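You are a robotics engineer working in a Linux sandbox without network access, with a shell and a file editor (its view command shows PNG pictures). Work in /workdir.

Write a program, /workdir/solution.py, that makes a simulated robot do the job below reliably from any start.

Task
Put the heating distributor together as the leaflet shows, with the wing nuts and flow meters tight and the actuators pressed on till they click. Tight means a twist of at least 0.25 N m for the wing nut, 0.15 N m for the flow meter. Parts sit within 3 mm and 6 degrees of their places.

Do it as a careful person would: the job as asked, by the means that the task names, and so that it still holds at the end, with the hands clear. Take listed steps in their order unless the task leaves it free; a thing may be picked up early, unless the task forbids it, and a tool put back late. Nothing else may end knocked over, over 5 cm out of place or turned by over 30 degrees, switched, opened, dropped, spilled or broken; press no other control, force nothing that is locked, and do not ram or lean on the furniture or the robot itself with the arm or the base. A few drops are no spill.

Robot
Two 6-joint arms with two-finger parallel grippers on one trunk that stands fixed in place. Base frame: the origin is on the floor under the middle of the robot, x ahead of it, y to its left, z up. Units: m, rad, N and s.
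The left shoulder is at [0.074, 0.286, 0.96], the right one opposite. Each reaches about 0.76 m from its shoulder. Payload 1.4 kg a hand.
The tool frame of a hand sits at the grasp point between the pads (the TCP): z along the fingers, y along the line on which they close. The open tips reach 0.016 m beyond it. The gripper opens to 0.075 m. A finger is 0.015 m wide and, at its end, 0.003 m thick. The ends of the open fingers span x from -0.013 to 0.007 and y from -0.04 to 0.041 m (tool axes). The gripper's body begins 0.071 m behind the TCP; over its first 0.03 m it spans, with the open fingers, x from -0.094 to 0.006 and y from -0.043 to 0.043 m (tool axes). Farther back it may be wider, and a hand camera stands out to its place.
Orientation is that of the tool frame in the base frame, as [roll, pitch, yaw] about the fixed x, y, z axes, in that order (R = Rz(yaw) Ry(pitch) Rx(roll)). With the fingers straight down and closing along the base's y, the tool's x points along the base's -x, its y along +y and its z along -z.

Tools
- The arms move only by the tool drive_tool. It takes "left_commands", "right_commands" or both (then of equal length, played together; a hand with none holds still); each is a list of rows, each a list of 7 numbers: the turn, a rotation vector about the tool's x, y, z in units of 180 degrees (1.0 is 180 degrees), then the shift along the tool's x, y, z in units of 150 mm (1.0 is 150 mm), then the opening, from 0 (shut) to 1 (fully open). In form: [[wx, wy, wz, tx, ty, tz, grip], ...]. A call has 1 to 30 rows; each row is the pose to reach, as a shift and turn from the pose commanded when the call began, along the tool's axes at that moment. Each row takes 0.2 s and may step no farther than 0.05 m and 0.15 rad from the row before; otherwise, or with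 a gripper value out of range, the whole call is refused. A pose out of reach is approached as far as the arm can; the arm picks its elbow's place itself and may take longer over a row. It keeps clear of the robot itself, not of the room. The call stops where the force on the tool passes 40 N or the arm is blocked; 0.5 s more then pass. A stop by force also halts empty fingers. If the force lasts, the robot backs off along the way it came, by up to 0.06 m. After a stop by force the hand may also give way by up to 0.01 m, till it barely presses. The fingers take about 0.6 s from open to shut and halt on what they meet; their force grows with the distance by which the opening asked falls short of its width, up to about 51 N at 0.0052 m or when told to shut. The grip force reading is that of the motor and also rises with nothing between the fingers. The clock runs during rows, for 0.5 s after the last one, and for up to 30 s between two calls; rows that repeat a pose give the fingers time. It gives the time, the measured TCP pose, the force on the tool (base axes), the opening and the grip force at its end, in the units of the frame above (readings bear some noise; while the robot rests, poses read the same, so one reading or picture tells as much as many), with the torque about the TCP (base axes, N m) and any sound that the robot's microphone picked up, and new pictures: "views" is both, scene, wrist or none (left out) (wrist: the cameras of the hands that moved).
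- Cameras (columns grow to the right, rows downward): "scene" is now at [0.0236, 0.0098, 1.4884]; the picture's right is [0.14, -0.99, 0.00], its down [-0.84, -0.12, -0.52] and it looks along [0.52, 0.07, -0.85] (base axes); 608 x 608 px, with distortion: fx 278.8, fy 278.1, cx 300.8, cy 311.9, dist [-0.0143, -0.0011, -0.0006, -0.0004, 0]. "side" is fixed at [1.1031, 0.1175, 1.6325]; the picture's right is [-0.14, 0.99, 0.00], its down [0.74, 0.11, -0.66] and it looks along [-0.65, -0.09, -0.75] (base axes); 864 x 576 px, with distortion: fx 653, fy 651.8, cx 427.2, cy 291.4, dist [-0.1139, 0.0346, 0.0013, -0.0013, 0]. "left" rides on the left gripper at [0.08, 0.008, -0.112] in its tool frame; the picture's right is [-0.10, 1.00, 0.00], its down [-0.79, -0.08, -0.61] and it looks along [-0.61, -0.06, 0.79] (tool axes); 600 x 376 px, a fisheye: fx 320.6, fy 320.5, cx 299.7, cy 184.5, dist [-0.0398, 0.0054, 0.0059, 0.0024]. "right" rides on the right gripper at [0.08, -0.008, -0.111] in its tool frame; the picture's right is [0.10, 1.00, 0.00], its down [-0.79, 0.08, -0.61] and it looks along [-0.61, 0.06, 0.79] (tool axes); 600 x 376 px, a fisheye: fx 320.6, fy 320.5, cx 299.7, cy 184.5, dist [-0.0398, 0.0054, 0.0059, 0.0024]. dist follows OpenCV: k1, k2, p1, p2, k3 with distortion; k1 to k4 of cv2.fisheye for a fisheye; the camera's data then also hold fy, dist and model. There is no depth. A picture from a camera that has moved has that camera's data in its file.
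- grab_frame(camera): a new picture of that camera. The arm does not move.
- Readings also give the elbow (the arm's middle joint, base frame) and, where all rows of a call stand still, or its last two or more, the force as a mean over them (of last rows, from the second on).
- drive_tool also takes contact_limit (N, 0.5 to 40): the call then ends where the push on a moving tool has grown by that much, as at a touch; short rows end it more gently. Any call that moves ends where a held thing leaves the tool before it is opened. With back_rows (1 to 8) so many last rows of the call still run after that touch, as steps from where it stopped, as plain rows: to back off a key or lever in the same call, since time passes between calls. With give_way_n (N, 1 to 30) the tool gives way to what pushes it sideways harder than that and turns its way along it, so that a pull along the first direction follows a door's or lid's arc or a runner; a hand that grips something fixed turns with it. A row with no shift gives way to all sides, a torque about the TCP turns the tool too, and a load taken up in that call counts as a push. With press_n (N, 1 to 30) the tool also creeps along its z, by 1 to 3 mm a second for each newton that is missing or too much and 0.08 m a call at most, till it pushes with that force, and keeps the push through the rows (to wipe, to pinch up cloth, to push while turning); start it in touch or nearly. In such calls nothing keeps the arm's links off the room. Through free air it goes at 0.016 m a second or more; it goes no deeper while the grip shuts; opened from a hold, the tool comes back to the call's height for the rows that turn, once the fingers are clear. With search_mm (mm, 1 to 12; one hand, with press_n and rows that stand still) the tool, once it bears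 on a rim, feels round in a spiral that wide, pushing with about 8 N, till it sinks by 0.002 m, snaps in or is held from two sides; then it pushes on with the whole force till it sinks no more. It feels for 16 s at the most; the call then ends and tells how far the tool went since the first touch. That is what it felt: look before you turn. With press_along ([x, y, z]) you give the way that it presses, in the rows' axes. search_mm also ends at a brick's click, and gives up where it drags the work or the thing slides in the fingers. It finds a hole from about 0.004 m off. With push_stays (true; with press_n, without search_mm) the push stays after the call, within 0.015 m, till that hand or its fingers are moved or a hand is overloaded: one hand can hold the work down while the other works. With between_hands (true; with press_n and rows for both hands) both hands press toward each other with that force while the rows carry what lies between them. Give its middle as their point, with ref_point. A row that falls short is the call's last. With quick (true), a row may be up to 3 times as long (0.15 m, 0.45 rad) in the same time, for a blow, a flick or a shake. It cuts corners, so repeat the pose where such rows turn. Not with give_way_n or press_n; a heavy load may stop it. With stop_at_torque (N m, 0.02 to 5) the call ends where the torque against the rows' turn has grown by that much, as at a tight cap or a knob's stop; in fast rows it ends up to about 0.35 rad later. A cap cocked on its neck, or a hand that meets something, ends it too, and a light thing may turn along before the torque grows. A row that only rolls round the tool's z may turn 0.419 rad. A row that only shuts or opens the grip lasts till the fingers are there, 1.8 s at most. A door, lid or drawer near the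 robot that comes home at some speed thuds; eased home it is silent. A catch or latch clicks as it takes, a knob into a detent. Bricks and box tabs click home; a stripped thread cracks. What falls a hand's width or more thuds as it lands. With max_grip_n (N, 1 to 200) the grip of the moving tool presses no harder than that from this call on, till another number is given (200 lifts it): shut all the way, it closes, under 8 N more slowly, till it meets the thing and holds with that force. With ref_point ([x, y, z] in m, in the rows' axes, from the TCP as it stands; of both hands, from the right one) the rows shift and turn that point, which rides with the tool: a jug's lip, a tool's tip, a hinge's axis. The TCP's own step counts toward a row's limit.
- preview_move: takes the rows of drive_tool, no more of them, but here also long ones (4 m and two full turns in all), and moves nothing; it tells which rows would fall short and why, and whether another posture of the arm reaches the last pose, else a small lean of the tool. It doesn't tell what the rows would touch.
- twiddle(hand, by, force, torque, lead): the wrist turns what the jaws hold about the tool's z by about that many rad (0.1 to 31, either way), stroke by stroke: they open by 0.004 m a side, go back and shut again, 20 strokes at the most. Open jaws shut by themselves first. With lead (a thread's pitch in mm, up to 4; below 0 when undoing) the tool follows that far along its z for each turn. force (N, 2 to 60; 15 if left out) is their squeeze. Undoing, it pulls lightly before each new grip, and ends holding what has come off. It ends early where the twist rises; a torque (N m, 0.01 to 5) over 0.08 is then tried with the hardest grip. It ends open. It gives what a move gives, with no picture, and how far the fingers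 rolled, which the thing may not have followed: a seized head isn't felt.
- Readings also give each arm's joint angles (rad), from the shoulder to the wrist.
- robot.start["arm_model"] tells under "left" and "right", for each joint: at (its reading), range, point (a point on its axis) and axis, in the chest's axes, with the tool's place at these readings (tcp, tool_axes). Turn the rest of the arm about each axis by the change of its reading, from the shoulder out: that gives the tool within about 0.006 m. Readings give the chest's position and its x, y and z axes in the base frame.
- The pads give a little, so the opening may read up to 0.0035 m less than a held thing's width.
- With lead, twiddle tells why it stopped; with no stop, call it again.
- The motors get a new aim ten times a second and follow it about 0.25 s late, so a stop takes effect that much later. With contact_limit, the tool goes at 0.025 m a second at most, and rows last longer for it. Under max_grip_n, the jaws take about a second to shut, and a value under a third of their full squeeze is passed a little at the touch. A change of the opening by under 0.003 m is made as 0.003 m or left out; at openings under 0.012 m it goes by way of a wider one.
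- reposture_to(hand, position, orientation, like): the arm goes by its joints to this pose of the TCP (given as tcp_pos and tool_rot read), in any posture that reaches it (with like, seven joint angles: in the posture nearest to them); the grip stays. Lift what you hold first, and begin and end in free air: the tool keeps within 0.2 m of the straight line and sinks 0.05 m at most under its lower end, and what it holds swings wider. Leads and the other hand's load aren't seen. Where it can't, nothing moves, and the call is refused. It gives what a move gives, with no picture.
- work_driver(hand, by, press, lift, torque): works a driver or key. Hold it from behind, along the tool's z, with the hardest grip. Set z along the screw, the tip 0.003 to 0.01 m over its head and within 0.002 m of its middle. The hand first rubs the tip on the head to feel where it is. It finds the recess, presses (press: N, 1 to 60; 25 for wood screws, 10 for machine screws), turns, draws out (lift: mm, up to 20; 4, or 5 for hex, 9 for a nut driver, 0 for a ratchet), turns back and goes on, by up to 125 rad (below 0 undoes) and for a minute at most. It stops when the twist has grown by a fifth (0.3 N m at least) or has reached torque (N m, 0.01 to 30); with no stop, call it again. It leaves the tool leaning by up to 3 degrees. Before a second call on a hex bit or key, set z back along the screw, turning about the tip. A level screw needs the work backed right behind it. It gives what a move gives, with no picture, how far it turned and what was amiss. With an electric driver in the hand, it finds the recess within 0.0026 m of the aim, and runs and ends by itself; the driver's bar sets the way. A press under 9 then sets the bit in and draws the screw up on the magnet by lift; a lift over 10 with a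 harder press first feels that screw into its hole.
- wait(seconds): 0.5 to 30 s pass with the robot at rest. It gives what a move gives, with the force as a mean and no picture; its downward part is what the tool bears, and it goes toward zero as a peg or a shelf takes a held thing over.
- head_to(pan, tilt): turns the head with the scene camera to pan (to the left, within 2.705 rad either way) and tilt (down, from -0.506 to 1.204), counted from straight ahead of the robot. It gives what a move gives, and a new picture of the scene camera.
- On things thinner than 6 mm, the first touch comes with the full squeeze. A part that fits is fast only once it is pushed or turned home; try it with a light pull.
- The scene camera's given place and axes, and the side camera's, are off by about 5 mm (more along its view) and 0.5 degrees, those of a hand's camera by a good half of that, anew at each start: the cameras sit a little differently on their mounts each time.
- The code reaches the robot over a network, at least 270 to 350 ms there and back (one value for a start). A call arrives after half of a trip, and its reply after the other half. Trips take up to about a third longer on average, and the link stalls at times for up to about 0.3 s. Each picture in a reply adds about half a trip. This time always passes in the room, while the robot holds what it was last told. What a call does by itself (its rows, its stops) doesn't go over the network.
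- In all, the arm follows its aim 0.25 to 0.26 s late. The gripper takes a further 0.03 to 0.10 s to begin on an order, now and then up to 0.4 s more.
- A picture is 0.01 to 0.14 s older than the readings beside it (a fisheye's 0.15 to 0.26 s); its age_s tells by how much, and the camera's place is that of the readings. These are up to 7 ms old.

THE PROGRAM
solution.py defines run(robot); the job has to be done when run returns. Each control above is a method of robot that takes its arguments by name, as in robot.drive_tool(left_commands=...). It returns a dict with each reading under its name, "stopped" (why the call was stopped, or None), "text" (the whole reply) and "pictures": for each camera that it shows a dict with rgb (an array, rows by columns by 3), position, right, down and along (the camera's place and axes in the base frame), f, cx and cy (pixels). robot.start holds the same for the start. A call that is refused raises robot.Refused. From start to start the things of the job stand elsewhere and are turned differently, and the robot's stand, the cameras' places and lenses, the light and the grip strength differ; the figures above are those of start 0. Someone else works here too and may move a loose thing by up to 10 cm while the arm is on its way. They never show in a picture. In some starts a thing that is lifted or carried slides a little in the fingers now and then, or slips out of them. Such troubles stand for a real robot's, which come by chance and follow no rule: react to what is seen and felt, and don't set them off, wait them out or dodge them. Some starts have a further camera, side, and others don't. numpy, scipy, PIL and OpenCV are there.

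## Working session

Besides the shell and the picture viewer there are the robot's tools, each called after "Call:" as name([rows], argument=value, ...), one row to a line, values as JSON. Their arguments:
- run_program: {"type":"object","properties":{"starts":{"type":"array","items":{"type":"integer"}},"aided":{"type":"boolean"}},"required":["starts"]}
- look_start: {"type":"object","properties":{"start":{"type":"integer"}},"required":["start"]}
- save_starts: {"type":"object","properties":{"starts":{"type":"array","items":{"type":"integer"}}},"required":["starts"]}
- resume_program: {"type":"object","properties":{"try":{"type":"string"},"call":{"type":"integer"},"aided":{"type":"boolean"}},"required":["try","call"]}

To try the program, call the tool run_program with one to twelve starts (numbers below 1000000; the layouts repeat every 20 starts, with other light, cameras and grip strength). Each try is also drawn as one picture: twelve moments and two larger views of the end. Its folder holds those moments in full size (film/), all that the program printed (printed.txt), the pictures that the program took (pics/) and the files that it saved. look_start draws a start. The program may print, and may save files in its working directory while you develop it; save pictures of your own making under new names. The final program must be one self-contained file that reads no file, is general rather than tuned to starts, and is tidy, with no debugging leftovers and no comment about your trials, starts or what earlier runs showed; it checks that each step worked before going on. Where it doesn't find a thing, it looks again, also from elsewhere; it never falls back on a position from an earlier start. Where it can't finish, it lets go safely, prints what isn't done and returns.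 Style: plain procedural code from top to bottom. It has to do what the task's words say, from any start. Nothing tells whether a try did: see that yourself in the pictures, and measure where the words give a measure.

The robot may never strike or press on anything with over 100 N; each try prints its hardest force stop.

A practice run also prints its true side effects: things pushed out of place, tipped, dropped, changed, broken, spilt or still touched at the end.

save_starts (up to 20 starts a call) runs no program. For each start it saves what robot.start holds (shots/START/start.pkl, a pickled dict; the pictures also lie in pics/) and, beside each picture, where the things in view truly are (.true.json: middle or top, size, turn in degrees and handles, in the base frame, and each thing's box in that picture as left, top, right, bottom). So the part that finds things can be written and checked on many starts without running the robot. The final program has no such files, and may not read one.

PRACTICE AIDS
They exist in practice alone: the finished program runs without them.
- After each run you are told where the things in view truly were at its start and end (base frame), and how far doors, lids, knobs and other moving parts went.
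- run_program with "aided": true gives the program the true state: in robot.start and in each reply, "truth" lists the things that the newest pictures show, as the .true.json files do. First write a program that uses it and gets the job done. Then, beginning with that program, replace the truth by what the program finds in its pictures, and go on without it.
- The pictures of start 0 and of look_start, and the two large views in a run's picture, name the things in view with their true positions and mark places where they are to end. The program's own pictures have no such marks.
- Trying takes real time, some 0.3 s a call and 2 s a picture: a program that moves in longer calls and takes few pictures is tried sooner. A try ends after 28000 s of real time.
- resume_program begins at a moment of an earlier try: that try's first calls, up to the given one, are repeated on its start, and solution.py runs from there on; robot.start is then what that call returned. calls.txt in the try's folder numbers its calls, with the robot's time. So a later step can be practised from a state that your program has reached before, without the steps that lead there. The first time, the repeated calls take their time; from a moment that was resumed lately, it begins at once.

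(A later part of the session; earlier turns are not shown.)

```bash
cd /workdir && cat src/p3c_find.py src/p4_plan.py
```

```text
# ---------------------------------------------------------------- finding things

ON_SIDE = np.array([[0, 0, 1], [1, 0, 0], [0, 1, 0.0]])
BARS, SMALL, FIXTURES = ('red bar', 'blue bar'), ('nut', 'meter', 'actuator'), ('stand', 'leaflet', 'rest', 'holder')
# For each kind: how many there are, the stuff and size of the patch that marks one, and how far off its middle may be.
KINDS = {'stand': (1, BLUE, 0.03, 0.07), 'leaflet': (1, WHITE, 0.09, 0.12), 'red bar': (1, BRASS, 0.05, 0.12),
         'blue bar': (1, BRASS, 0.05, 0.12), 'rest': (1, BEECH, 0.05, 0.06), 'holder': (1, BEECH, 0.03, 0.035),
         'strap': (2, STEEL, 0.015, 0.05), 'actuator': (3, WHITE, 0.013, 0.015), 'meter': (3, RED, 0.008, 0.014),
         'nut': (2, STEEL, 0.008, 0.012)}
CELL = 0.003
GROUND = np.stack(np.meshgrid(np.arange(0.1, 0.95, CELL), np.arange(-0.7, 1.0, CELL), [TABLE], indexing='ij'), -1)[:, :, 0]


@functools.lru_cache(None)
def postures(kind):
    """The rotations in which a thing comes to rest, the usual one first."""
    if kind in BARS:
        return [np.eye(3), spin(0, np.pi / 2), spin(0, -np.pi / 2)]
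    if kind == 'nut':
        return [ON_SIDE, np.eye(3), spin(1, 0.48) @ ON_SIDE, ON_SIDE @ spin(2, 0.3), ON_SIDE @ spin(2, -0.3)]
    if kind in SMALL:
        return [ON_SIDE, np.eye(3)] + [spin(0, np.pi)] * (kind == 'actuator')
    return [np.eye(3)] + [spin(1, np.pi), spin(1, np.pi / 2)] * (kind == 'strap')


def posture_of(kind, where):
    return int(np.argmax([rotation[2] @ where[2, :3] for rotation in postures(kind)]))


def ground_level(kind, point):
    """Height of what carries a thing at a point."""
    for base, height in [('rest', 0.01)] if kind in BARS else [('stand', 0.018), ('rest', 0.008), ('holder', 0.022)]:
        for thing in things_of(base) if kind not in FIXTURES else []:
            if (np.abs(apply(inverse(thing.pose), point)) < thing.shape.high)[:2].all():
                return TABLE + height
    return TABLE


def set_on(form, rotation, centre, level):
    """Pose of a turned shape that stands on a level with its middle over a point."""
    return pose(np.r_[(centre - rotation @ (form.low + form.high) / 2)[:2], level - (form.triangles @ rotation[2]).min()], rotation)


def laid(kind, centre, azimuth, posture=0):
    return set_on(SHAPES[kind], spin(2, azimuth) @ postures(kind)[posture], centre, ground_level(kind, centre))


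def settled(kind, where):
    """The pose of rest nearest to a pose, if there is one close by."""
    posture = posture_of(kind, where)
    rest = laid(kind, centre_of(SHAPES[kind], where), heading(where[:3, :3] @ postures(kind)[posture][0]), posture)
    return rest if np.all(apart(rest, where) < np.array([0.008, 0.2])) else where


def fallen(kind, where):
    """A guess at where a thing lies that fell from a pose."""
    return laid(kind, centre_of(SHAPES[kind], where), heading(where[:3, 2 if kind in SMALL else 0]))


def from_above(view, picture, height=0.0):
    """A picture laid out over the cells of the ground."""
    points = GROUND + Z * height
    return cv2.remap(picture, pixels(view, points).astype(np.float32), None, cv2.INTER_LINEAR) * in_frame(view, points, 1)


def on_map(cells, points):
    index = np.rint((points[..., :2] - GROUND[0, 0, :2]) / CELL).astype(int).clip(0, np.array(cells.shape) - 1)
    return cells[index[..., 0], index[..., 1]]


def opened(cells, size):
    return ndimage.maximum_filter(ndimage.minimum_filter(cells, round(size / CELL)), round(size / CELL))


def map_table(view):
    """Note for each cell of the ground how far inside the table's front and left edges it lies."""
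    wood = from_above(view, matches(view)[WOOD])

    def profile(direction, cells):
        depth = GROUND @ direction - (GROUND[cells] @ direction).min()
        return depth, np.bincount((depth[cells] / CELL).astype(int), wood[cells] - 0.12)

    def rise(turn):
        return ndimage.gaussian_filter1d(profile(spin(2, turn)[:, 0], near)[1], 2, order=1, mode='nearest')

    near = (np.linalg.norm(GROUND[..., :2] - [0.3, 0], axis=-1) < 0.6) & (GROUND[..., 0] < 0.6)
    turn = max(np.arange(-0.3, 0.31, 0.01), key=lambda angle: rise(angle).max())
    behind = profile(spin(2, turn)[:, 0], near)[0] - CELL * rise(turn).argmax() - 0.011
    along, amount = profile(spin(2, turn)[:, 1], (behind > 0) & (behind < 0.55))
    fall = ndimage.gaussian_filter1d(amount, 2, order=1) * (np.abs(np.arange(len(amount)) - np.cumsum(amount).argmax()) < 18)
    S.table = np.minimum(behind, CELL * fall.argmin() - along)


def patches(view, gain, kind, count):
    """Where patches of a kind's stuff and size lie on the table within the arms' work, the clearest first."""
    _, stuff, size, _ = KINDS[kind]
    above = from_above(view, gain[stuff].clip(0, 1) ** 3, min(0.1, SHAPES[kind].high[2]) / 2)
    clear = ndimage.gaussian_filter(above, size / CELL) - ndimage.gaussian_filter(above, 2.5 * size / CELL)
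    peaks = (clear == ndimage.maximum_filter(clear, int(3 * size / CELL))) & (clear > 0.003) & (S.table > (-0.05 if kind in BARS else 0.003))
    spots = GROUND[peaks][np.argsort(-clear[peaks])]
    spots = spots[spots[:, 0] < (0.95 if kind == 'leaflet' else 0.88)]
    for stand in things_of('stand'):
        spots = spots[np.abs(spots[:, 1] - stand.pose[1, 3]) < {'leaflet': 0.3, 'holder': 0.45}.get(kind, 0.62)]
    for leaflet in things_of('leaflet'):
        inside = apply(inverse(leaflet.pose), spots)
        spots = spots[(np.abs(inside[:, 0]) > 0.22) | (inside[:, 1] < 0.005)]
    return list(spots[:count]) + [middle(bar) for bar in things_of(*BARS) if kind in BARS and bar.place is None]


def match_at(view, gain, kind, centre, reach, ways=(0,)):
    """The best (score, pose) of a kind near a point, in any heading."""
    count = 64 if kind in BARS else 18 if kind in SMALL else 32
    guesses = [laid(kind, centre, 2 * np.pi * k / count, posture) for k in range(count) for posture in ways]
    guesses = [guess for guess in guesses if kind != 'leaflet' or guess[0, 1] > 0.85]
    return search(view, gain, SHAPES[kind], guesses, reach, 2 * np.pi / count)


def candidates(view, kind, count, ways=(0,), left_out=()):
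    """Distinct (score, pose) pairs of a kind in a picture, the best first."""
    gain, kept = gains(view, *left_out), []
    found = [match_at(view, gain, kind, spot, KINDS[kind][3], ways) for spot in patches(view, gain, kind, count)]
    for score, where in sorted(found, key=lambda pair: -pair[0]):
        if all(np.linalg.norm(centre_of(SHAPES[kind], where) - centre_of(SHAPES[kind], other)) > 0.02 for _, other in kept):
            kept.append((score, where))
    return kept


def survey(view):
    """Take stock of the table from the head's picture."""
    map_table(view)
    for kind in ('stand', 'leaflet'):
        thing = add_thing(kind, candidates(view, kind, 3)[0][1])
        thing.pose = fit_thing(view, thing, (0.01, 0.01, 1e-4, 1e-4, 1e-4, 0.06), (6, 4, 3, 2, 2)).pose
    for _ in BARS:
        found = [(*pair, kind) for kind in BARS if not things_of(kind) for pair in candidates(view, kind, 3, range(3))]
        _, where, kind = max(found, key=lambda entry: entry[0])
        add_thing(kind, where)
    beneath = [levelled(bar.pose) @ pose((0, y, 0)) for bar in things_of(*BARS) for y in (-0.044, 0.044)]
    add_thing('rest', search(view, gains(view), SHAPES['rest'], beneath, 0.01, 0.1)[1])
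    for kind in ('holder', 'strap', 'actuator', 'meter', 'nut'):
        for _, where in candidates(view, kind, KINDS[kind][0] + 5)[:KINDS[kind][0]]:
            add_thing(kind, where)


def map_clutter(view):
    """Note for each cell of the ground how far it is from anything, and anything big, that is no part of this job."""
    foreign = from_above(view, np.float32((gains(view)[:HAND].max(0) > 0.5) & (matches(view)[WOOD] < 0.25))) > 0.5
    S.bare = CELL * ndimage.distance_transform_edt(~opened(foreign & (S.table > 0.01), 0.012))
    pieces = ndimage.label(opened(~opened(~foreign, 0.015) & (S.table > 0), 0.033))[0]
    S.clutter = CELL * ndimage.distance_transform_edt((pieces == 0) | (np.bincount(pieces.ravel())[pieces] * CELL ** 2 < 0.003))


def in_sight(view, thing, where):
    """The share of a thing at a pose that a picture would show."""
    points = apply(where, load_points(thing.kind))[::3]
    sight = points - view.pose[:3, 3]
    hidden = cast(scene_around(view, thing), view.pose[:3, 3], unit(sight))[0] < np.linalg.norm(sight, axis=1) - 0.008
    return np.mean(in_frame(view, points) & ~hidden)


def confirm(view, gain, thing, guess):
    """Fit a thing that rests at about a guessed pose, and rate the fit; 1 or more is convincing."""
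    up = np.abs(guess[2, :3])
    doubt = np.r_[0.004 - 0.002 * up, (0.045 if thing.kind in BARS else 0.015) + 0.08 * up]
    found = fit_thing(view, thing, doubt, (8, 5, 3, 2, 2), guess)
    found.score = slide(view, gain, thing.shape, found.pose, 0, 1)[0] / max(0.45, in_sight(view, thing, found.pose)) ** 0.3
    found.rating = min(found.share / 0.4, found.hits / 22, found.score / (0.1 if thing.kind in BARS else 0.3),
                       (found.share + found.score) / (0.8 if thing.kind in BARS else 1))
    found.rating -= 0.07 * sum(np.linalg.norm(centre_of(thing.shape, found.pose) - blank) < 0.015 for blank in S.blanks)
    return found


def track(view, thing):
    """Refit a thing in a close picture. Returns whether it still lies about where it was."""
    gain = gains(view, thing)
    found = confirm(view, gain, thing, thing.pose)
    if found.rating < 1.2:
        guesses = [turned_about(thing.pose, middle(thing), turn) for turn in (-0.15, 0, 0.15)]
        other = confirm(view, gain, thing, search(view, gain, thing.shape, guesses, 0.01, 0.15)[1])
        found = other if other.rating > found.rating + 0.15 else found
    say('track', thing.kind, '%.2f %.2f %d' % (found.share, found.score, found.hits), err(thing.pose, found.pose))
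    if found.rating >= 0.7:
        thing.pose = found.pose
    return found.rating >= 0.7


def locate(view, thing):
    """Find a loose thing in a hand's picture, in any posture. Returns whether it lies there, or close by."""
    gain, centre, reach = gains(view, thing), middle(thing), max(0.025, KINDS[thing.kind][3])
    found = confirm(view, gain, thing, settled(thing.kind, thing.pose))
    spots = [centre] + [spot for spot in patches(view, gain, thing.kind, 4) if 0.02 < np.linalg.norm((spot - centre)[:2]) < 0.15]
    for spot, way in itertools.product(spots, range(len(postures(thing.kind)))):
        if found.rating < 1.3 or spot is centre and (thing.kind == 'nut' or thing.seen == 1 and way == 0):
            other = confirm(view, gain, thing, match_at(view, gain, thing.kind, spot, reach, [way])[1])
            if other.rating >= 1 and (found.rating < 1 or other.share + other.score > found.share + found.score + 0.03):
                found = other
    say('locate', thing.kind, '%.2f %.2f %d' % (found.share, found.score, found.hits), posture_of(thing.kind, found.pose), err(thing.pose, found.pose))
    if found.rating >= 1:
        thing.pose, thing.seen = found.pose, np.linalg.norm(found.pose[:3, 3] - view.pose[:3, 3])
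    return found.rating >= 1


def observe(view, *left_out):
    """Refit the loose things that a hand's picture shows better than earlier ones did."""
    for thing in things_of('holder', 'strap', *BARS, *SMALL):
        distance = np.linalg.norm(middle(thing) - view.pose[:3, 3])
        if thing.place is None and thing not in left_out + (S.arm[view.camera].load,):
            if distance < min(0.4, thing.seen - 0.03) and in_sight(view, thing, thing.pose) > 0.8:
                locate(view, thing)
# ---------------------------------------------------------------- keeping clear

PARKED = {hand: np.array([yaw, -0.3, 1.9, 1.1, 0, 0]) for hand, yaw in zip(HANDS, (1.3, -1.3))}


def hand_points(width):
    """Points on the hand at an opening, and the room that each needs."""
    return hand_points_mm(3 * int(np.ceil(width / 0.003 - 0.01)))


@functools.lru_cache(None)
def hand_points_mm(width):
    fingers = skin(finger_shape(width), 0.005)
    tips = [(x, side * (width / 2000 + y), z) for side in (-1, 1) for x, y, z in ((.006, .003, .016), (-.0075, .002, .0145))]
    fingers = np.vstack([fingers, tips])
    body = np.vstack([skin(palm_shape(width), 0.016), skin(CAMERA, 0.016)])
    wrist = np.linspace(-LINKS[5], (-0.044, 0, -0.125), 3)
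    return np.vstack([fingers, body, wrist]), np.r_[0.001 + 0.05 * (0.016 - fingers[:, 2]), [0.007] * len(body), [0.045] * 3]


@functools.lru_cache(None)
def hand_corners(width):
    """The outermost points of the hand and of the room that it needs."""
    points, room = hand_points(width)
    points = (points[:, None] + room[:, None, None] * unit(np.array(list(itertools.product((-1, 0, 1), repeat=3))))).reshape(-1, 3)
    return points[ConvexHull(points).vertices]


@functools.lru_cache(None)
def load_points(kind):
    return skin(SHAPES[kind], 0.012 if 'bar' in kind else 0.006)


def arm_points(hand, q, width):
    tool, points, _ = chain(hand, q)
    near, room = hand_points(width)
    links = [np.linspace(points[2], points[3], 8), np.linspace(points[3], points[4], 3)]
    return np.vstack([apply(tool, near)] + links), np.r_[room, np.full(11, 0.045)]


def spare(form, points, room, enough=0.03):
    """The least spare room between a shape and points in its frame."""
    outside = np.maximum(form.low - points, points - form.high).max(1)
    near = outside - room < enough
    if not near.any():
        return enough
    beyond = np.maximum.reduceat(points[near] @ form.planes[:, :3].T + form.planes[:, 3], form.first, axis=1).min(1)
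    return min(enough, (np.maximum(beyond, outside[near]) - room[near]).min())


def gap(points, room, left_out=(), enough=0.03, floor=TABLE):
    """The least spare room between points and the table, the trunk and the things."""
    room = np.broadcast_to(room, len(points))
    least = min((points[:, 2] - room).min() - floor, spare(TRUNK, points, room + 0.012, enough))
    least = min(least, (np.maximum(on_map(S.clutter, points), points[:, 2] - TABLE - 0.04) - room).min())
    low, high = points.min(0) - room.max() - enough, points.max(0) + room.max() + enough
    for thing in S.things:
        corners = apply(thing.pose, thing.shape.corners)
        if (corners.max(0) > low).all() and (corners.min(0) < high).all() and thing not in left_out:
            least = spare(thing.shape, (points - thing.pose[:3, 3]) @ thing.pose[:3, :3], room, least)
    return least


def lies_free(thing, where):
    """Whether a thing can be laid down at a pose."""
    points = apply(where, load_points(thing.kind))
    feet = points[points[:, 2] < TABLE + 0.012]
    return on_map(S.table, feet).min() > 0.005 and gap(points + Z * np.clip(TABLE + 0.013 - points[:, 2:], 0, 1), 0.012, [thing]) > 0


def free_spots(thing, shunned=None):
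    """Places on the table within easy reach, each with a cost for being near the edge or anything else."""
    spots = np.array(list(itertools.product(np.arange(0.22, 0.66, 0.03), np.arange(-0.5, 0.7, 0.04), [TABLE])))
    spots = spots[(on_map(S.table, spots) > 0.025) & (spots[:, 1] > things_of('stand')[0].pose[1, 3] - 0.48)]
    found = []
    for spot in spots:
        if min(radius(hand, spot) for hand in HANDS) < 0.58 and (shunned is None or np.linalg.norm((shunned - spot)[:, :2], axis=1).min() > 0.08):
            room = min(gap(spot + np.outer([0.01, 0.03], Z), 0, [thing], 0.06, 0), on_map(S.bare, spot) + 0.02)
            if room > 0.028:
                found.append((spot, 3 * max(0, 1 - on_map(S.table, spot) / 0.07) + 3 * (1 - room / 0.06)))
    return found


def arm_gap(hand, q, width, left_out=()):
    return gap(*arm_points(hand, q, width), left_out)


def travel_gap(hand, q):
    """Spare room round the arm and its load."""
    arm = S.arm[hand]
    if arm.load is None:
        return arm_gap(hand, q, max(arm.width, opening(hand)))
    points, room = arm_points(hand, q, opening(hand))
    carried = apply(forward(hand, q) @ arm.hold, load_points(arm.load.kind))
    return gap(np.vstack([points, carried]), np.r_[room, np.full(len(carried), 0.002)], [arm.load])


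def sweep(hand, start, goal, stride):
    """Evenly spaced joint positions after `start` up to `goal`, with the tool about `stride` apart."""
    count = int(max(np.abs(goal - start) * [0.5, 0.4, 0.35, 0.3, 0.25, 0.25]) / stride) + 1
    return list(np.linspace(start, goal, count + 1)[1:])


def route(hand, goal, margin=0.02):
    """Corners of a way to a joint position that keeps `margin` clear, or as clear as its ends are."""
    start = joints(hand)
    ends = [(forward(hand, q)[:3, 3], travel_gap(hand, q) - 0.002) for q in (start, goal)]

    def passable(a, b):
        for q in sweep(hand, a, b, 0.015):
            point = forward(hand, q)[:3, 3]
            if travel_gap(hand, q) < min([margin] + [spare + 8 * margin * np.linalg.norm(point - end) for end, spare in ends]):
                return False
        return True

    def ways_out(q):
        tool = forward(hand, q)
        outs = [solve_joints(hand, lifted(backed(tool, back), up), 0.05)
                for back, up in ((0, 0.04), (0.05, 0), (0, 0.09), (0.06, 0.06), (0, 0.15), (0.1, 0.1))]
        outs += [q + [0, -0.4, 0.3, 0, 0, 0], q + [0, -0.7, 0.5, 0, 0, 0]]
        return [q] + [out for out in outs if out is not None and slack(hand, out) > 0.05 and passable(q, out)]

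    if passable(start, goal):
        return [start, goal]
    pairs = sorted(itertools.product(ways_out(start), ways_out(goal)),
                   key=lambda pair: np.abs(np.diff([start, *pair, goal], axis=0)).max(1).sum())
    for a, b in pairs:
        if passable(a, b):
            return [start, a, b, goal]
    for a, b in pairs[::-1] * 3:
        between = (a + b) / 2 + S.random.normal(0, 0.3, 6) + [0, -0.3, 0, 0, 0, 0]
        if slack(hand, between) > 0.05 and passable(a, between) and passable(between, b):
            return [start, a, between, b, goal]
    if margin > 0.005:
        return route(hand, goal, margin / 2)
    raise failure(hand, 'no clear way for the %s arm' % hand)


def travel(hand, goal, margin=0.02, width=None):
    """Go to a joint position, round whatever is in the way."""
    arm = S.arm[hand]
    if goal is not PARKED[hand]:
        park(HANDS[hand == 'left'])
    arm.target = forward(hand, goal)
    corners = route(hand, goal, margin)
    stride = 0.035 if arm.load is None else 0.022
    path = [q for a, b in zip(corners, corners[1:]) if b is not a for q in sweep(hand, a, b, stride)]
    if not follow(hand, path[:-1] + sweep(hand, ([corners[0]] + path)[-2], goal, stride / 2.5), width):
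        raise failure(hand, 'the %s arm was stopped on its way' % hand)


def park(hand):
    if np.abs(joints(hand) - PARKED[hand]).max() > 0.2:
        travel(hand, PARKED[hand], 0.028)
```

```bash
cd /workdir && cat src/p5_calib.py src/p6_carry.py
```

```text
# ---------------------------------------------------------------- calibration on the stand

def viewpoint(hand, target, distance, roll, tilt, swing=0.0):
    """Joint position with a point in the open part of the hand camera's picture, or None."""
    rotation = pointing(bearing(hand, target) + swing, tilt, roll)
    sight = np.array([0.08, 0, -0.112]) + distance * unit(np.array([-0.33, 0, 1]))
    return solve_joints(hand, pose(target - rotation @ sight, rotation), 0.2)


def refit_arms(sightings):
    """Find each arm's joint offsets and base pose, and the stand's place, that explain the pictures of it best."""
    stand = things_of('stand')[0]
    spread = np.r_[np.tile([10, 7, 9, 60, 35, 60, 3, 3, 3, 4, 7], 2), 8, 8, 15] / 1000
    usual = np.array([0, 0.3, 1.6, 1.24, 0, 0])

    def misfit(unknown):
        values = unknown * spread
        for hand, own in zip(HANDS, values[:22].reshape(2, 11)):
            arm = S.arm[hand]
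            arm.offset, arm.base = own[:6] + [0, 0.007, 0, 0, 0, 0], from_vector([0, 0, 0, own[9], own[10] - 0.013, 0])
            arm.base[:3, 3] = own[6:9] + (as_read(hand, usual) - forward(hand, usual + arm.offset))[:3, 3]
        stand.pose = S.stand_seen @ from_vector([values[22], values[23], 0, 0, 0, values[24]])
        rows = [unknown]
        for view, seen, weight in sightings:
            hand = view.camera
            camera = forward(hand, view.joints + offsets(hand, view.joints)) @ S.arm[hand].mount @ view.mount
            rows.append(weight @ to_vector(inverse(camera @ seen) @ stand.pose))
        return np.concatenate(rows)

    misfit(least_squares(misfit, np.zeros(25), loss='soft_l1', f_scale=2).x)


def sight_stand(view, stand, unsure):
    """Fit the stand in a hand picture; while `unsure`, from guesses all round its expected place."""
    turns = [(0, 0)] + [(a, b) for a in (-0.11, 0, 0.11) for b in (-0.11, 0, 0.11) if unsure and (a or b)]
    fits = []
    for a, b in turns:
        guess = view.pose @ from_vector([0, 0, 0, a, b, 0]) @ inverse(view.pose) @ stand.pose
        sighting = (view, stand.shape, np.eye(4), view.screens)
        fits.append(fit([sighting], guess, [0.02] * 3 + [0.06] * 3, (24, 20, 16, 12, 8, 5, 3, 2, 2)))
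        if fits[-1].share > 0.6:
            break
    return max(fits, key=lambda found: found.hits)


def calibrate():
    """Learn where the hands truly are from pictures of the stand's coloured panels and of the fingers."""
    stand, sightings = things_of('stand')[0], []
    S.stand_seen = stand.pose
    for hand in sorted(HANDS, key=lambda name: radius(name, stand.pose[:3, 3])):
        views = []
        for roll, swing in [(0, 0), (0.7, 0.4), (1.5, -0.3), (0.4, -0.5), (-0.4, 0.5), (-1.5, 0.3), (-0.8, -0.4),
                            (0, 0.1), (1, 0), (-1, 0), (0.2, 0.3), (-0.2, -0.3)]:
            tilts = np.arange(0, 1.3, 0.15)[::1 if len(views) % 2 else -1]
            spots = (viewpoint(hand, stand.pose[:3, 3], distance, roll, tilt, swing)
                     for distance in (0.27, 0.32, 0.38, 0.45) for tilt in tilts)
            least = 0.05 if len(views) < 2 else 0.025
            q = next((q for q in spots if q is not None and gap(*arm_points(hand, q, 0.075), enough=0.06) > least), None)
            if q is None or len(views) == 8:
                continue
            travel(hand, q, 0.028)
            view = look(hand)
            found = sight_stand(view, stand, len(views) < 3)
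            snap(view, 'cal')
            if found.share > 0.4 and found.hits > 60:
                spread = 4 * found.spread + np.diag(np.square([0.0012] * 3 + [0.005] * 3))
                sightings.append((view, inverse(view.pose) @ found.pose, np.linalg.cholesky(np.linalg.inv(spread)).T))
                views.append(view)
                refit_arms(sightings)
        if len(views) < 3:
            raise Setback('the %s camera could not make out the stand' % hand)
        for view in views:
            view.pose = view.mount
        fingers = [(view, view.screens[0][0], np.eye(4), [(view.screens[1][0], np.eye(4))]) for view in views]
        S.arm[hand].mount = inverse(fit(fingers, np.eye(4), [0.002] * 3 + [0.004] * 3, (10, 8, 5, 3, 2, 2)).pose)
        refit_arms(sightings)


def look_at(target, roll, distance):
    """A picture of a place from the nearer hand, or None if it cannot get there."""
    hand = min(HANDS, key=lambda name: radius(name, target))
    for farther, tilt in itertools.product((0, 0.06, 0.14), (0, 0.2, 0.4, 0.6, 0.8)):
        q = viewpoint(hand, target, distance + farther, roll, tilt)
        if q is not None and arm_gap(hand, q, 0.075) > 0.025:
            travel(hand, q, 0.028, 0.075)
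            return look(hand)
    return None


def inspect(thing):
    """Look at a loose thing from close by, from several sides if need be. Returns whether it is there."""
    for roll in (0, 1.5, -1.5):
        view = look_at(middle(thing), roll, 0.28 if thing.kind in BARS else 0.22)
        if view:
            there = locate(view, thing)
            observe(view, thing)
            snap(view, 'inspect')
            if there or in_sight(view, thing, thing.pose) > 0.9 and roll:
                return there
    return False


def find_again(thing):
    """Search for a thing that is not where it was: from the head, then with the hands all over the table."""
    ways, last = range(len(postures(thing.kind))), middle(thing)
    for hand in HANDS:
        park(hand)
    view = look('scene')
    snap(view, 'again')
    for _, where in candidates(view, thing.kind, 6, ways, [thing])[:3]:
        thing.pose, thing.seen = where, 1.0
        if inspect(thing):
            return
    spots = np.array(list(itertools.product(np.arange(0.28, 0.8, 0.12), np.arange(-0.45, 0.8, 0.17), [TABLE])))
    for spot in sorted(spots[on_map(S.table, spots) > 0], key=lambda spot: np.linalg.norm(spot - last))[:20]:
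        view = look_at(spot, 0, 0.26)
        for _, where in candidates(view, thing.kind, 3, ways, [thing]) if view else []:
            thing.pose, thing.seen = where, 1.0
            if locate(view, thing):
                return
    raise Setback('the %s is nowhere to be seen' % thing.kind)


def get_bearings():
    """Find everything from the head, calibrate the arms on the stand, then look closely at each part."""
    for hand in HANDS:
        follow(hand, sweep(hand, joints(hand), PARKED[hand], 0.035))
    S.reply, S.things, S.head = S.robot.head_to(pan=0.2, tilt=1.0), [], np.eye(4)
    view = look('scene')
    survey(view)
    map_clutter(view)
    snap(view, 'head')
    calibrate()
    stand = things_of('stand')[0]
    S.head = stand.pose @ inverse(S.stand_seen)
    view.pose = S.head @ view.pose
    for thing in S.things:
        thing.pose = thing.pose if thing is stand else S.head @ thing.pose
    map_table(view)
    map_clutter(view)
    for thing in sorted(things_of('strap', *BARS, *SMALL), key=lambda thing: middle(thing)[1]):
        if thing.seen > 0.33:
            inspect(thing)




# ---------------------------------------------------------------- planning grasps

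TIPS = np.array([[0.0059, 0, 0.016], [-0.0075, 0, 0.0145]])
# For each small part, lying and standing: how far up its axis it is held, how deep the fingertips go, and its width.
HOLDS = {'nut': ((0.0145, 0.0075, 0.041), (0.0055, 0.004, 0.016)), 'meter': ((0.026, 0.009, 0.026), (0.025, 0.007, 0.026)),
         'actuator': ((0.033, 0.01, 0.04), (0.033, 0.012, 0.04))}
# Points by which a part may be pinched just to move it, the best first.
PINCHES = {'nut': [0.011 * Z], 'meter': [0.03 * Z, 0.05 * Z, 0.006 * Z], 'actuator': [0.026 * Z, 0.04 * Z, 0.009 * Z],
           'strap': [0.012 * Z + y * Y for y in (0, 0.035, -0.035, 0.065, -0.065)]}
AZIMUTHS = np.arange(12) * np.pi / 6


def tip_pose(point, rotation):
    """Tool pose with the fingertips' lowest corner at a point."""
    return pose(point - rotation @ min(TIPS, key=lambda tip: (rotation @ tip)[2]), rotation)


def pad_pose(contact, rotation, depth):
    """Tool pose with a point well inside the pads, and the fingertips `depth` below it."""
    down = -rotation[2]
    spots = [np.array([x, 0, ((TIPS @ down).max() - depth - x * down[0]) / down[2]]) for x in np.arange(0.003, -0.009, -0.001)]
    spot = max(spots, key=lambda p: min(0.006, 0.0062 - p[0], 0.0153 + 0.11 * p[0] - p[2], 0.81 * p[0] - 0.585 * p[2] + 0.0146))
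    return pose(contact - rotation @ spot, rotation)


def new_grasp(tool, width, cost, rough=False, fits=True):
    """A way to hold a thing: the tool in its frame, and its width. `fits`: whether it will do for fitting the thing."""
    return SimpleNamespace(tool=tool, width=width, cost=cost, rough=rough, fits=fits and not rough,
                           corners=apply(tool, hand_corners(round(width + 0.011, 3))))


@functools.lru_cache(None)
def grasps(kind, posture):
    """The grasps that suit a kind in a posture."""
    frame, found = postures(kind)[posture], []
    for tilt, turn in itertools.product(np.radians(np.arange(-55, 61, 5)), (0, np.pi)):
        if kind in BARS:
            found.append(new_grasp(tip_pose(np.array([-0.012, 0, -0.01]), pointing(turn, tilt)), 0.034, abs(tilt)))
            for skew in (0, 0.25, -0.25, 0.5, -0.5):
                point = Z * 0.0185 + 0.003 * np.sign(tilt + 0.1) * spin(2, turn + np.pi / 2 + skew)[:, 0]
                tool = tip_pose(point, pointing(turn + np.pi / 2 + skew, tilt))
                found.append(new_grasp(tool, 0.027, 4 + 2 * abs(tilt) + 8 * abs(skew)))
        elif kind == 'strap':
            for along, lean in itertools.product((-0.045, 0, 0.045), (0, 0.15, -0.15, 0.3, -0.3, 0.45, -0.45)):
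                rotation = pointing(turn + np.pi / 2, tilt)
                tool = tip_pose(np.array([0, along + 0.008 * rotation[1, 2], -0.0095 + 0.007 * abs(lean)]), rotation)
                cost = 0.5 * abs(tilt) + 30 * abs(along) + 8 * abs(lean) + 40 * lean ** 2
                found.append(new_grasp(pose(0.0135 * Z, spin(1, lean)) @ tool, 0.022, cost))
        else:
            along, depth, width = HOLDS[kind][posture == 1]
            contact = frame[:, 2] * along
            depth = min(depth, contact[2] - (SHAPES[kind].triangles @ frame[2]).min() - 0.0005)
            tool = pose(rotation=frame.T) @ pad_pose(contact, pointing(turn, tilt), depth)
            found.append(new_grasp(tool, width, 0, fits=kind != 'nut' or posture == 1))
    return [grasp for grasp in found if clears(kind, grasp)]


def clears(kind, grasp):
    """Whether the open hand keeps clear of the very thing that it is about to take."""
    points, room = hand_points(grasp.width + 0.011)
    return spare(SHAPES[kind], apply(grasp.tool, points), room) > -0.0015


def span(kind, relative):
    """The least and greatest y of what a thing at a pose in the tool frame has between the fingers."""
    points = apply(relative, load_points(kind))
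    between = points[(points[:, 0] < 0.01) & (points[:, 0] > 0.7 * points[:, 2] - 0.023) & (points[:, 2] < 0.02), 1]
    return between.min(initial=0), between.max(initial=0)


def pinches(hand, thing, where):
    """Rough grasps of a thing as it lies, askew or by one end: good enough to bring it within easier reach."""
    options = []
    axis = heading(where[:3, 1 if thing.kind == 'strap' else 2])
    for point, skew, tilt, lean in itertools.product(PINCHES[thing.kind], np.arange(24) * np.pi / 12,
                                                     np.radians(np.arange(-40, 61, 5)), (0, 0.25, -0.25)):
        rotation = spin(2, axis + skew) @ spin(0, lean) @ pointing(0, tilt)
        cost = 4 + 3 * abs(np.sin(2 * skew)) + 2 * abs(np.sin(skew)) + 8 * abs(lean) + 80 * np.linalg.norm(point - PINCHES[thing.kind][0])
        options.append((cost, pose(apply(where, point) - rotation @ (-0.001, 0, 0.009), rotation)))
    found = []
    for k in np.argsort([cost for cost, _ in options] + reach_cost(hand, np.array([tool for _, tool in options]), 0.04)):
        cost, tool = options[k]
        if len(found) == 12 or not np.isfinite(reach_cost(hand, tool, 0.04)):
            break
        low, high = span(thing.kind, inverse(tool) @ where)
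        grasp = new_grasp(inverse(where) @ tool @ pose(Y * (low + high) / 2), high - low, cost, rough=True)
        if grasp.width < 0.066 and clears(thing.kind, grasp) and room_for(hand, grasp, thing, where, grasp.width + 0.011) >= 0:
            found.append(grasp)
    return found


def reach_cost(hand, tools, least=0.08):
    """The cost of having a hand at tool poses and just above them: high near the joints' limits and where it failed."""
    margin = np.minimum(slack(hand, solve_many(hand, tools)), slack(hand, solve_many(hand, lifted(tools, 0.035))))
    cost = np.where(margin > least, np.maximum(0, 0.4 - margin) / 0.3, np.inf)
    for tool in S.arm[hand].failures:
        close = np.linalg.norm(tools[..., :3, 3] - tool[:3, 3], axis=-1) < 0.07
        cost = cost + 3 * (close & ((tools[..., :3, :3] * tool[:3, :3]).sum((-1, -2)) > 2.96))
    return cost


def room_for(hand, grasp, thing, where, width):
    """Spare room for the arm that takes or leaves a thing at a pose."""
    tool, least = where @ grasp.tool, 1.0
    for stage in (tool, backed(tool, 0.02), backed(tool, 0.04), lifted(tool, 0.018), lifted(tool, 0.035)):
        q = solve_many(hand, stage)
        points, room = arm_points(hand, q, min(width, 0.075))
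        if slack(hand, q) < 0.03 or (points[:, 2] - room).min() < TABLE - 0.002:
            return -1.0
        least = min(least, gap(points, room, [thing], 0.008, 0))
        if least < 0:
            break
    return least


def stopovers(thing, goal, shunned):
    """Poses in which a thing may be left for a new grasp.

    Each comes with its cost, its pose once it is let go, and a key that is the same for all that end up alike.
    """
    kind, posture, stops = thing.kind, posture_of(thing.kind, thing.pose), []
    lying = posture if kind == 'nut' and posture != 1 else 0
    for number, (spot, cost) in enumerate(free_spots(thing, shunned)):
        cost += np.linalg.norm(spot - middle(thing)) + np.linalg.norm(spot - goal)
        for azimuth in AZIMUTHS:
            flat = laid(kind, spot, azimuth, lying)
            stops.append((flat, cost + (kind == 'nut'), flat, (number, azimuth, 0)))
            for pitch in {'nut': (0, 0.25, 0.5), 'meter': (0,), 'actuator': (0,)}.get(kind, ()):
                tipped = set_on(thing.shape, spin(2, azimuth) @ spin(0, pitch), spot, TABLE)
                stops.append((tipped, cost + 2 * pitch + (kind == 'meter'), laid(kind, spot, azimuth, 1),
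                              (number, azimuth * (kind == 'nut'), 1)))
    return stops


def plan_carry(thing, goals, shunned=None):
    """The first step of the cheapest way to bring a thing to one of the goals, laying it down between grasps.

    Without goals, any place on the table will do that is far from the shunned points.
    """
    kind, where = thing.kind, settled(thing.kind, thing.pose)
    posture = posture_of(kind, where)
    turns = AZIMUTHS if kind in SMALL[1:] and posture else [0, 0.25, -0.25] if kind == 'strap' else [0]
    starts = [turned_about(where, centre_of(thing.shape, where), turn) for turn in turns]
    families = {posture, 1, 0 if kind != 'nut' or posture == 1 else 1} if kind in SMALL else {0}
    ways = [(hand, grasp) for hand in HANDS for family in families for grasp in grasps(kind, family)]
    plan = cheapest_way(thing, starts, goals, [], ways) if goals else None
    if plan is None or plan.cost > 9.5:
        stops = stopovers(thing, (goals + [where])[0][:3, 3], shunned)
        plan = cheapest_way(thing, starts, goals, stops, ways)
        if (plan is None or plan.cost > 24) and kind in PINCHES:
            ways += [(hand, grasp) for hand in HANDS for grasp in pinches(hand, thing, where)]
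            plan = cheapest_way(thing, starts, goals, stops, ways)
    return plan


def way_costs(thing, poses, ends, hand, grasp):
    """What it costs to take or leave a thing with a grasp in each of the poses, obstacles aside."""
    cost, tools = np.full(len(poses), np.inf), poses @ grasp.tool
    usable = (poses[:, 2, :3] @ grasp.corners.T).min(1) + poses[:, 2, 3] > TABLE - 0.002
    usable[ends] &= grasp.fits
    if grasp.rough:
        usable &= poses[:, 2, :3] @ poses[0, 2, :3] > 0.99
        usable[1:ends.stop] = False
    cost[usable] = 2 + grasp.cost / 2 + reach_cost(hand, tools[usable], 0.04 if grasp.rough else 0.08)
    tilt, glance = np.arccos(np.clip(-tools[ends, 2, :3] @ np.array([Z, (-0.61, 0, 0.79)]).T, -1, 1)).T
    cost[ends] += 20 * np.maximum(0, tilt - 0.9) + 6 * np.maximum(0, glance - 1.0)
    return cost


def cheapest_steps(cost, first, toll, group, restful, last, count):
    """The cheapest chain of up to `count` carries as (way, pose) pairs, the first pair first, and its cost.

    `cost` is by way and pose; `first`, `toll` and `last` are what it costs to begin at, stop at and end at each pose.
    A thing left at a pose may be taken up again at the restful poses of the same group.
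    """
    total, origin, steps, poses = first, np.arange(len(first)), [], np.arange(len(first))
    for _ in range(count):
        source = (total + cost).argmin(1)
        taken = total[source] + cost[range(len(cost)), source]
        live = np.append(np.nonzero(np.isfinite(taken))[0], 0)
        way = live[(taken[live, None] + cost[live]).argmin(0)]
        total = taken[way] + cost[way, poses] + toll
        steps.append((total + last, source, way, origin))
        order, best = np.argsort(-total), np.zeros(group.max() + 1, int)
        best[group[order]] = order
        origin = best[group]
        total = np.where(restful, total[origin], np.inf).astype(np.float32)
    number = int(np.argmin([step[0].min() for step in steps]))
    at, used = steps[number][0].argmin(), []
    for _, source, way, origin in steps[number::-1]:
        used = [(way[at], source[way[at]]), (way[at], at)] + used
        at = origin[source[way[at]]]
    return used, steps[number][0].min()


def cheapest_way(thing, starts, goals, stops, ways):
    """Search over ways to hold a thing and poses to leave it in; room is checked where the best chain so far needs it."""
    poses, ends = np.array(starts + goals + [stop[0] for stop in stops]), slice(len(starts), len(starts) + len(goals))
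    keys, opening_at, free = {}, {}, {}
    group = np.array([keys.setdefault(key, len(keys)) for key in list(range(ends.stop)) + [stop[3] for stop in stops]])
    toll = np.r_[np.zeros(ends.stop), [stop[1] for stop in stops]]
    restful = np.array([False] * ends.stop + [np.abs(stop[0] - stop[2]).max() < 1e-6 for stop in stops])
    first, last = np.full((2, len(poses)), np.inf, np.float32)
    first[:ends.start] = [6 * apart(starts[0], start)[1] * (thing.kind == 'strap') for start in starts]
    last[ends if goals else slice(ends.stop, None)] = 0
    cost = np.array([way_costs(thing, poses, ends, *way) for way in ways], np.float32)
    for _ in range(400):
        used, total = cheapest_steps(cost, first, toll, group, restful, last, 4 if goals and stops else 1)
        if not np.isfinite(total):
            break
        if all(pair in opening_at for pair in used):
            (k, start), (_, end) = used[:2]
            return SimpleNamespace(hand=ways[k][0], grasp=ways[k][1], turn=inverse(starts[0]) @ starts[start], goal=poses[end],
                                   width=opening_at[k, start], rest=stops[end - ends.stop][2] if end >= ends.stop else None,
                                   steps=len(used) // 2, cost=total)
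        for at in {at for _, at in used if at >= ends.stop} - set(free):
            free[at] = lies_free(thing, poses[at])
            cost[:, at] += 0 if free[at] else np.inf
        for k, at in {(k, at) for way, at in used for k in range(max(0, way - 4), min(len(ways), way + 5))} - set(opening_at):
            (hand, grasp), room = ways[k], -1
            held = grasp.width + (0.008 * first[at] if at < ends.start else 0)
            for extra, penalty in ((0.008, 0),) if ends.start <= at < ends.stop else ((0.018, 0), (0.011, 2)):
                if room < 0.002 and np.isfinite(cost[k, at]):
                    room, opening_at[k, at] = room_for(hand, grasp, thing, poses[at], held + extra), min(0.075, held + extra)
                    added = np.inf if room < 0 else penalty + 5 * (1 - room / 0.008) ** 2
            if (k, at) in opening_at:
                cost[k, at] += added
                cost[k, ends.stop:] += 0.05 * min(added, 1) * (at >= ends.stop)
    return None
```

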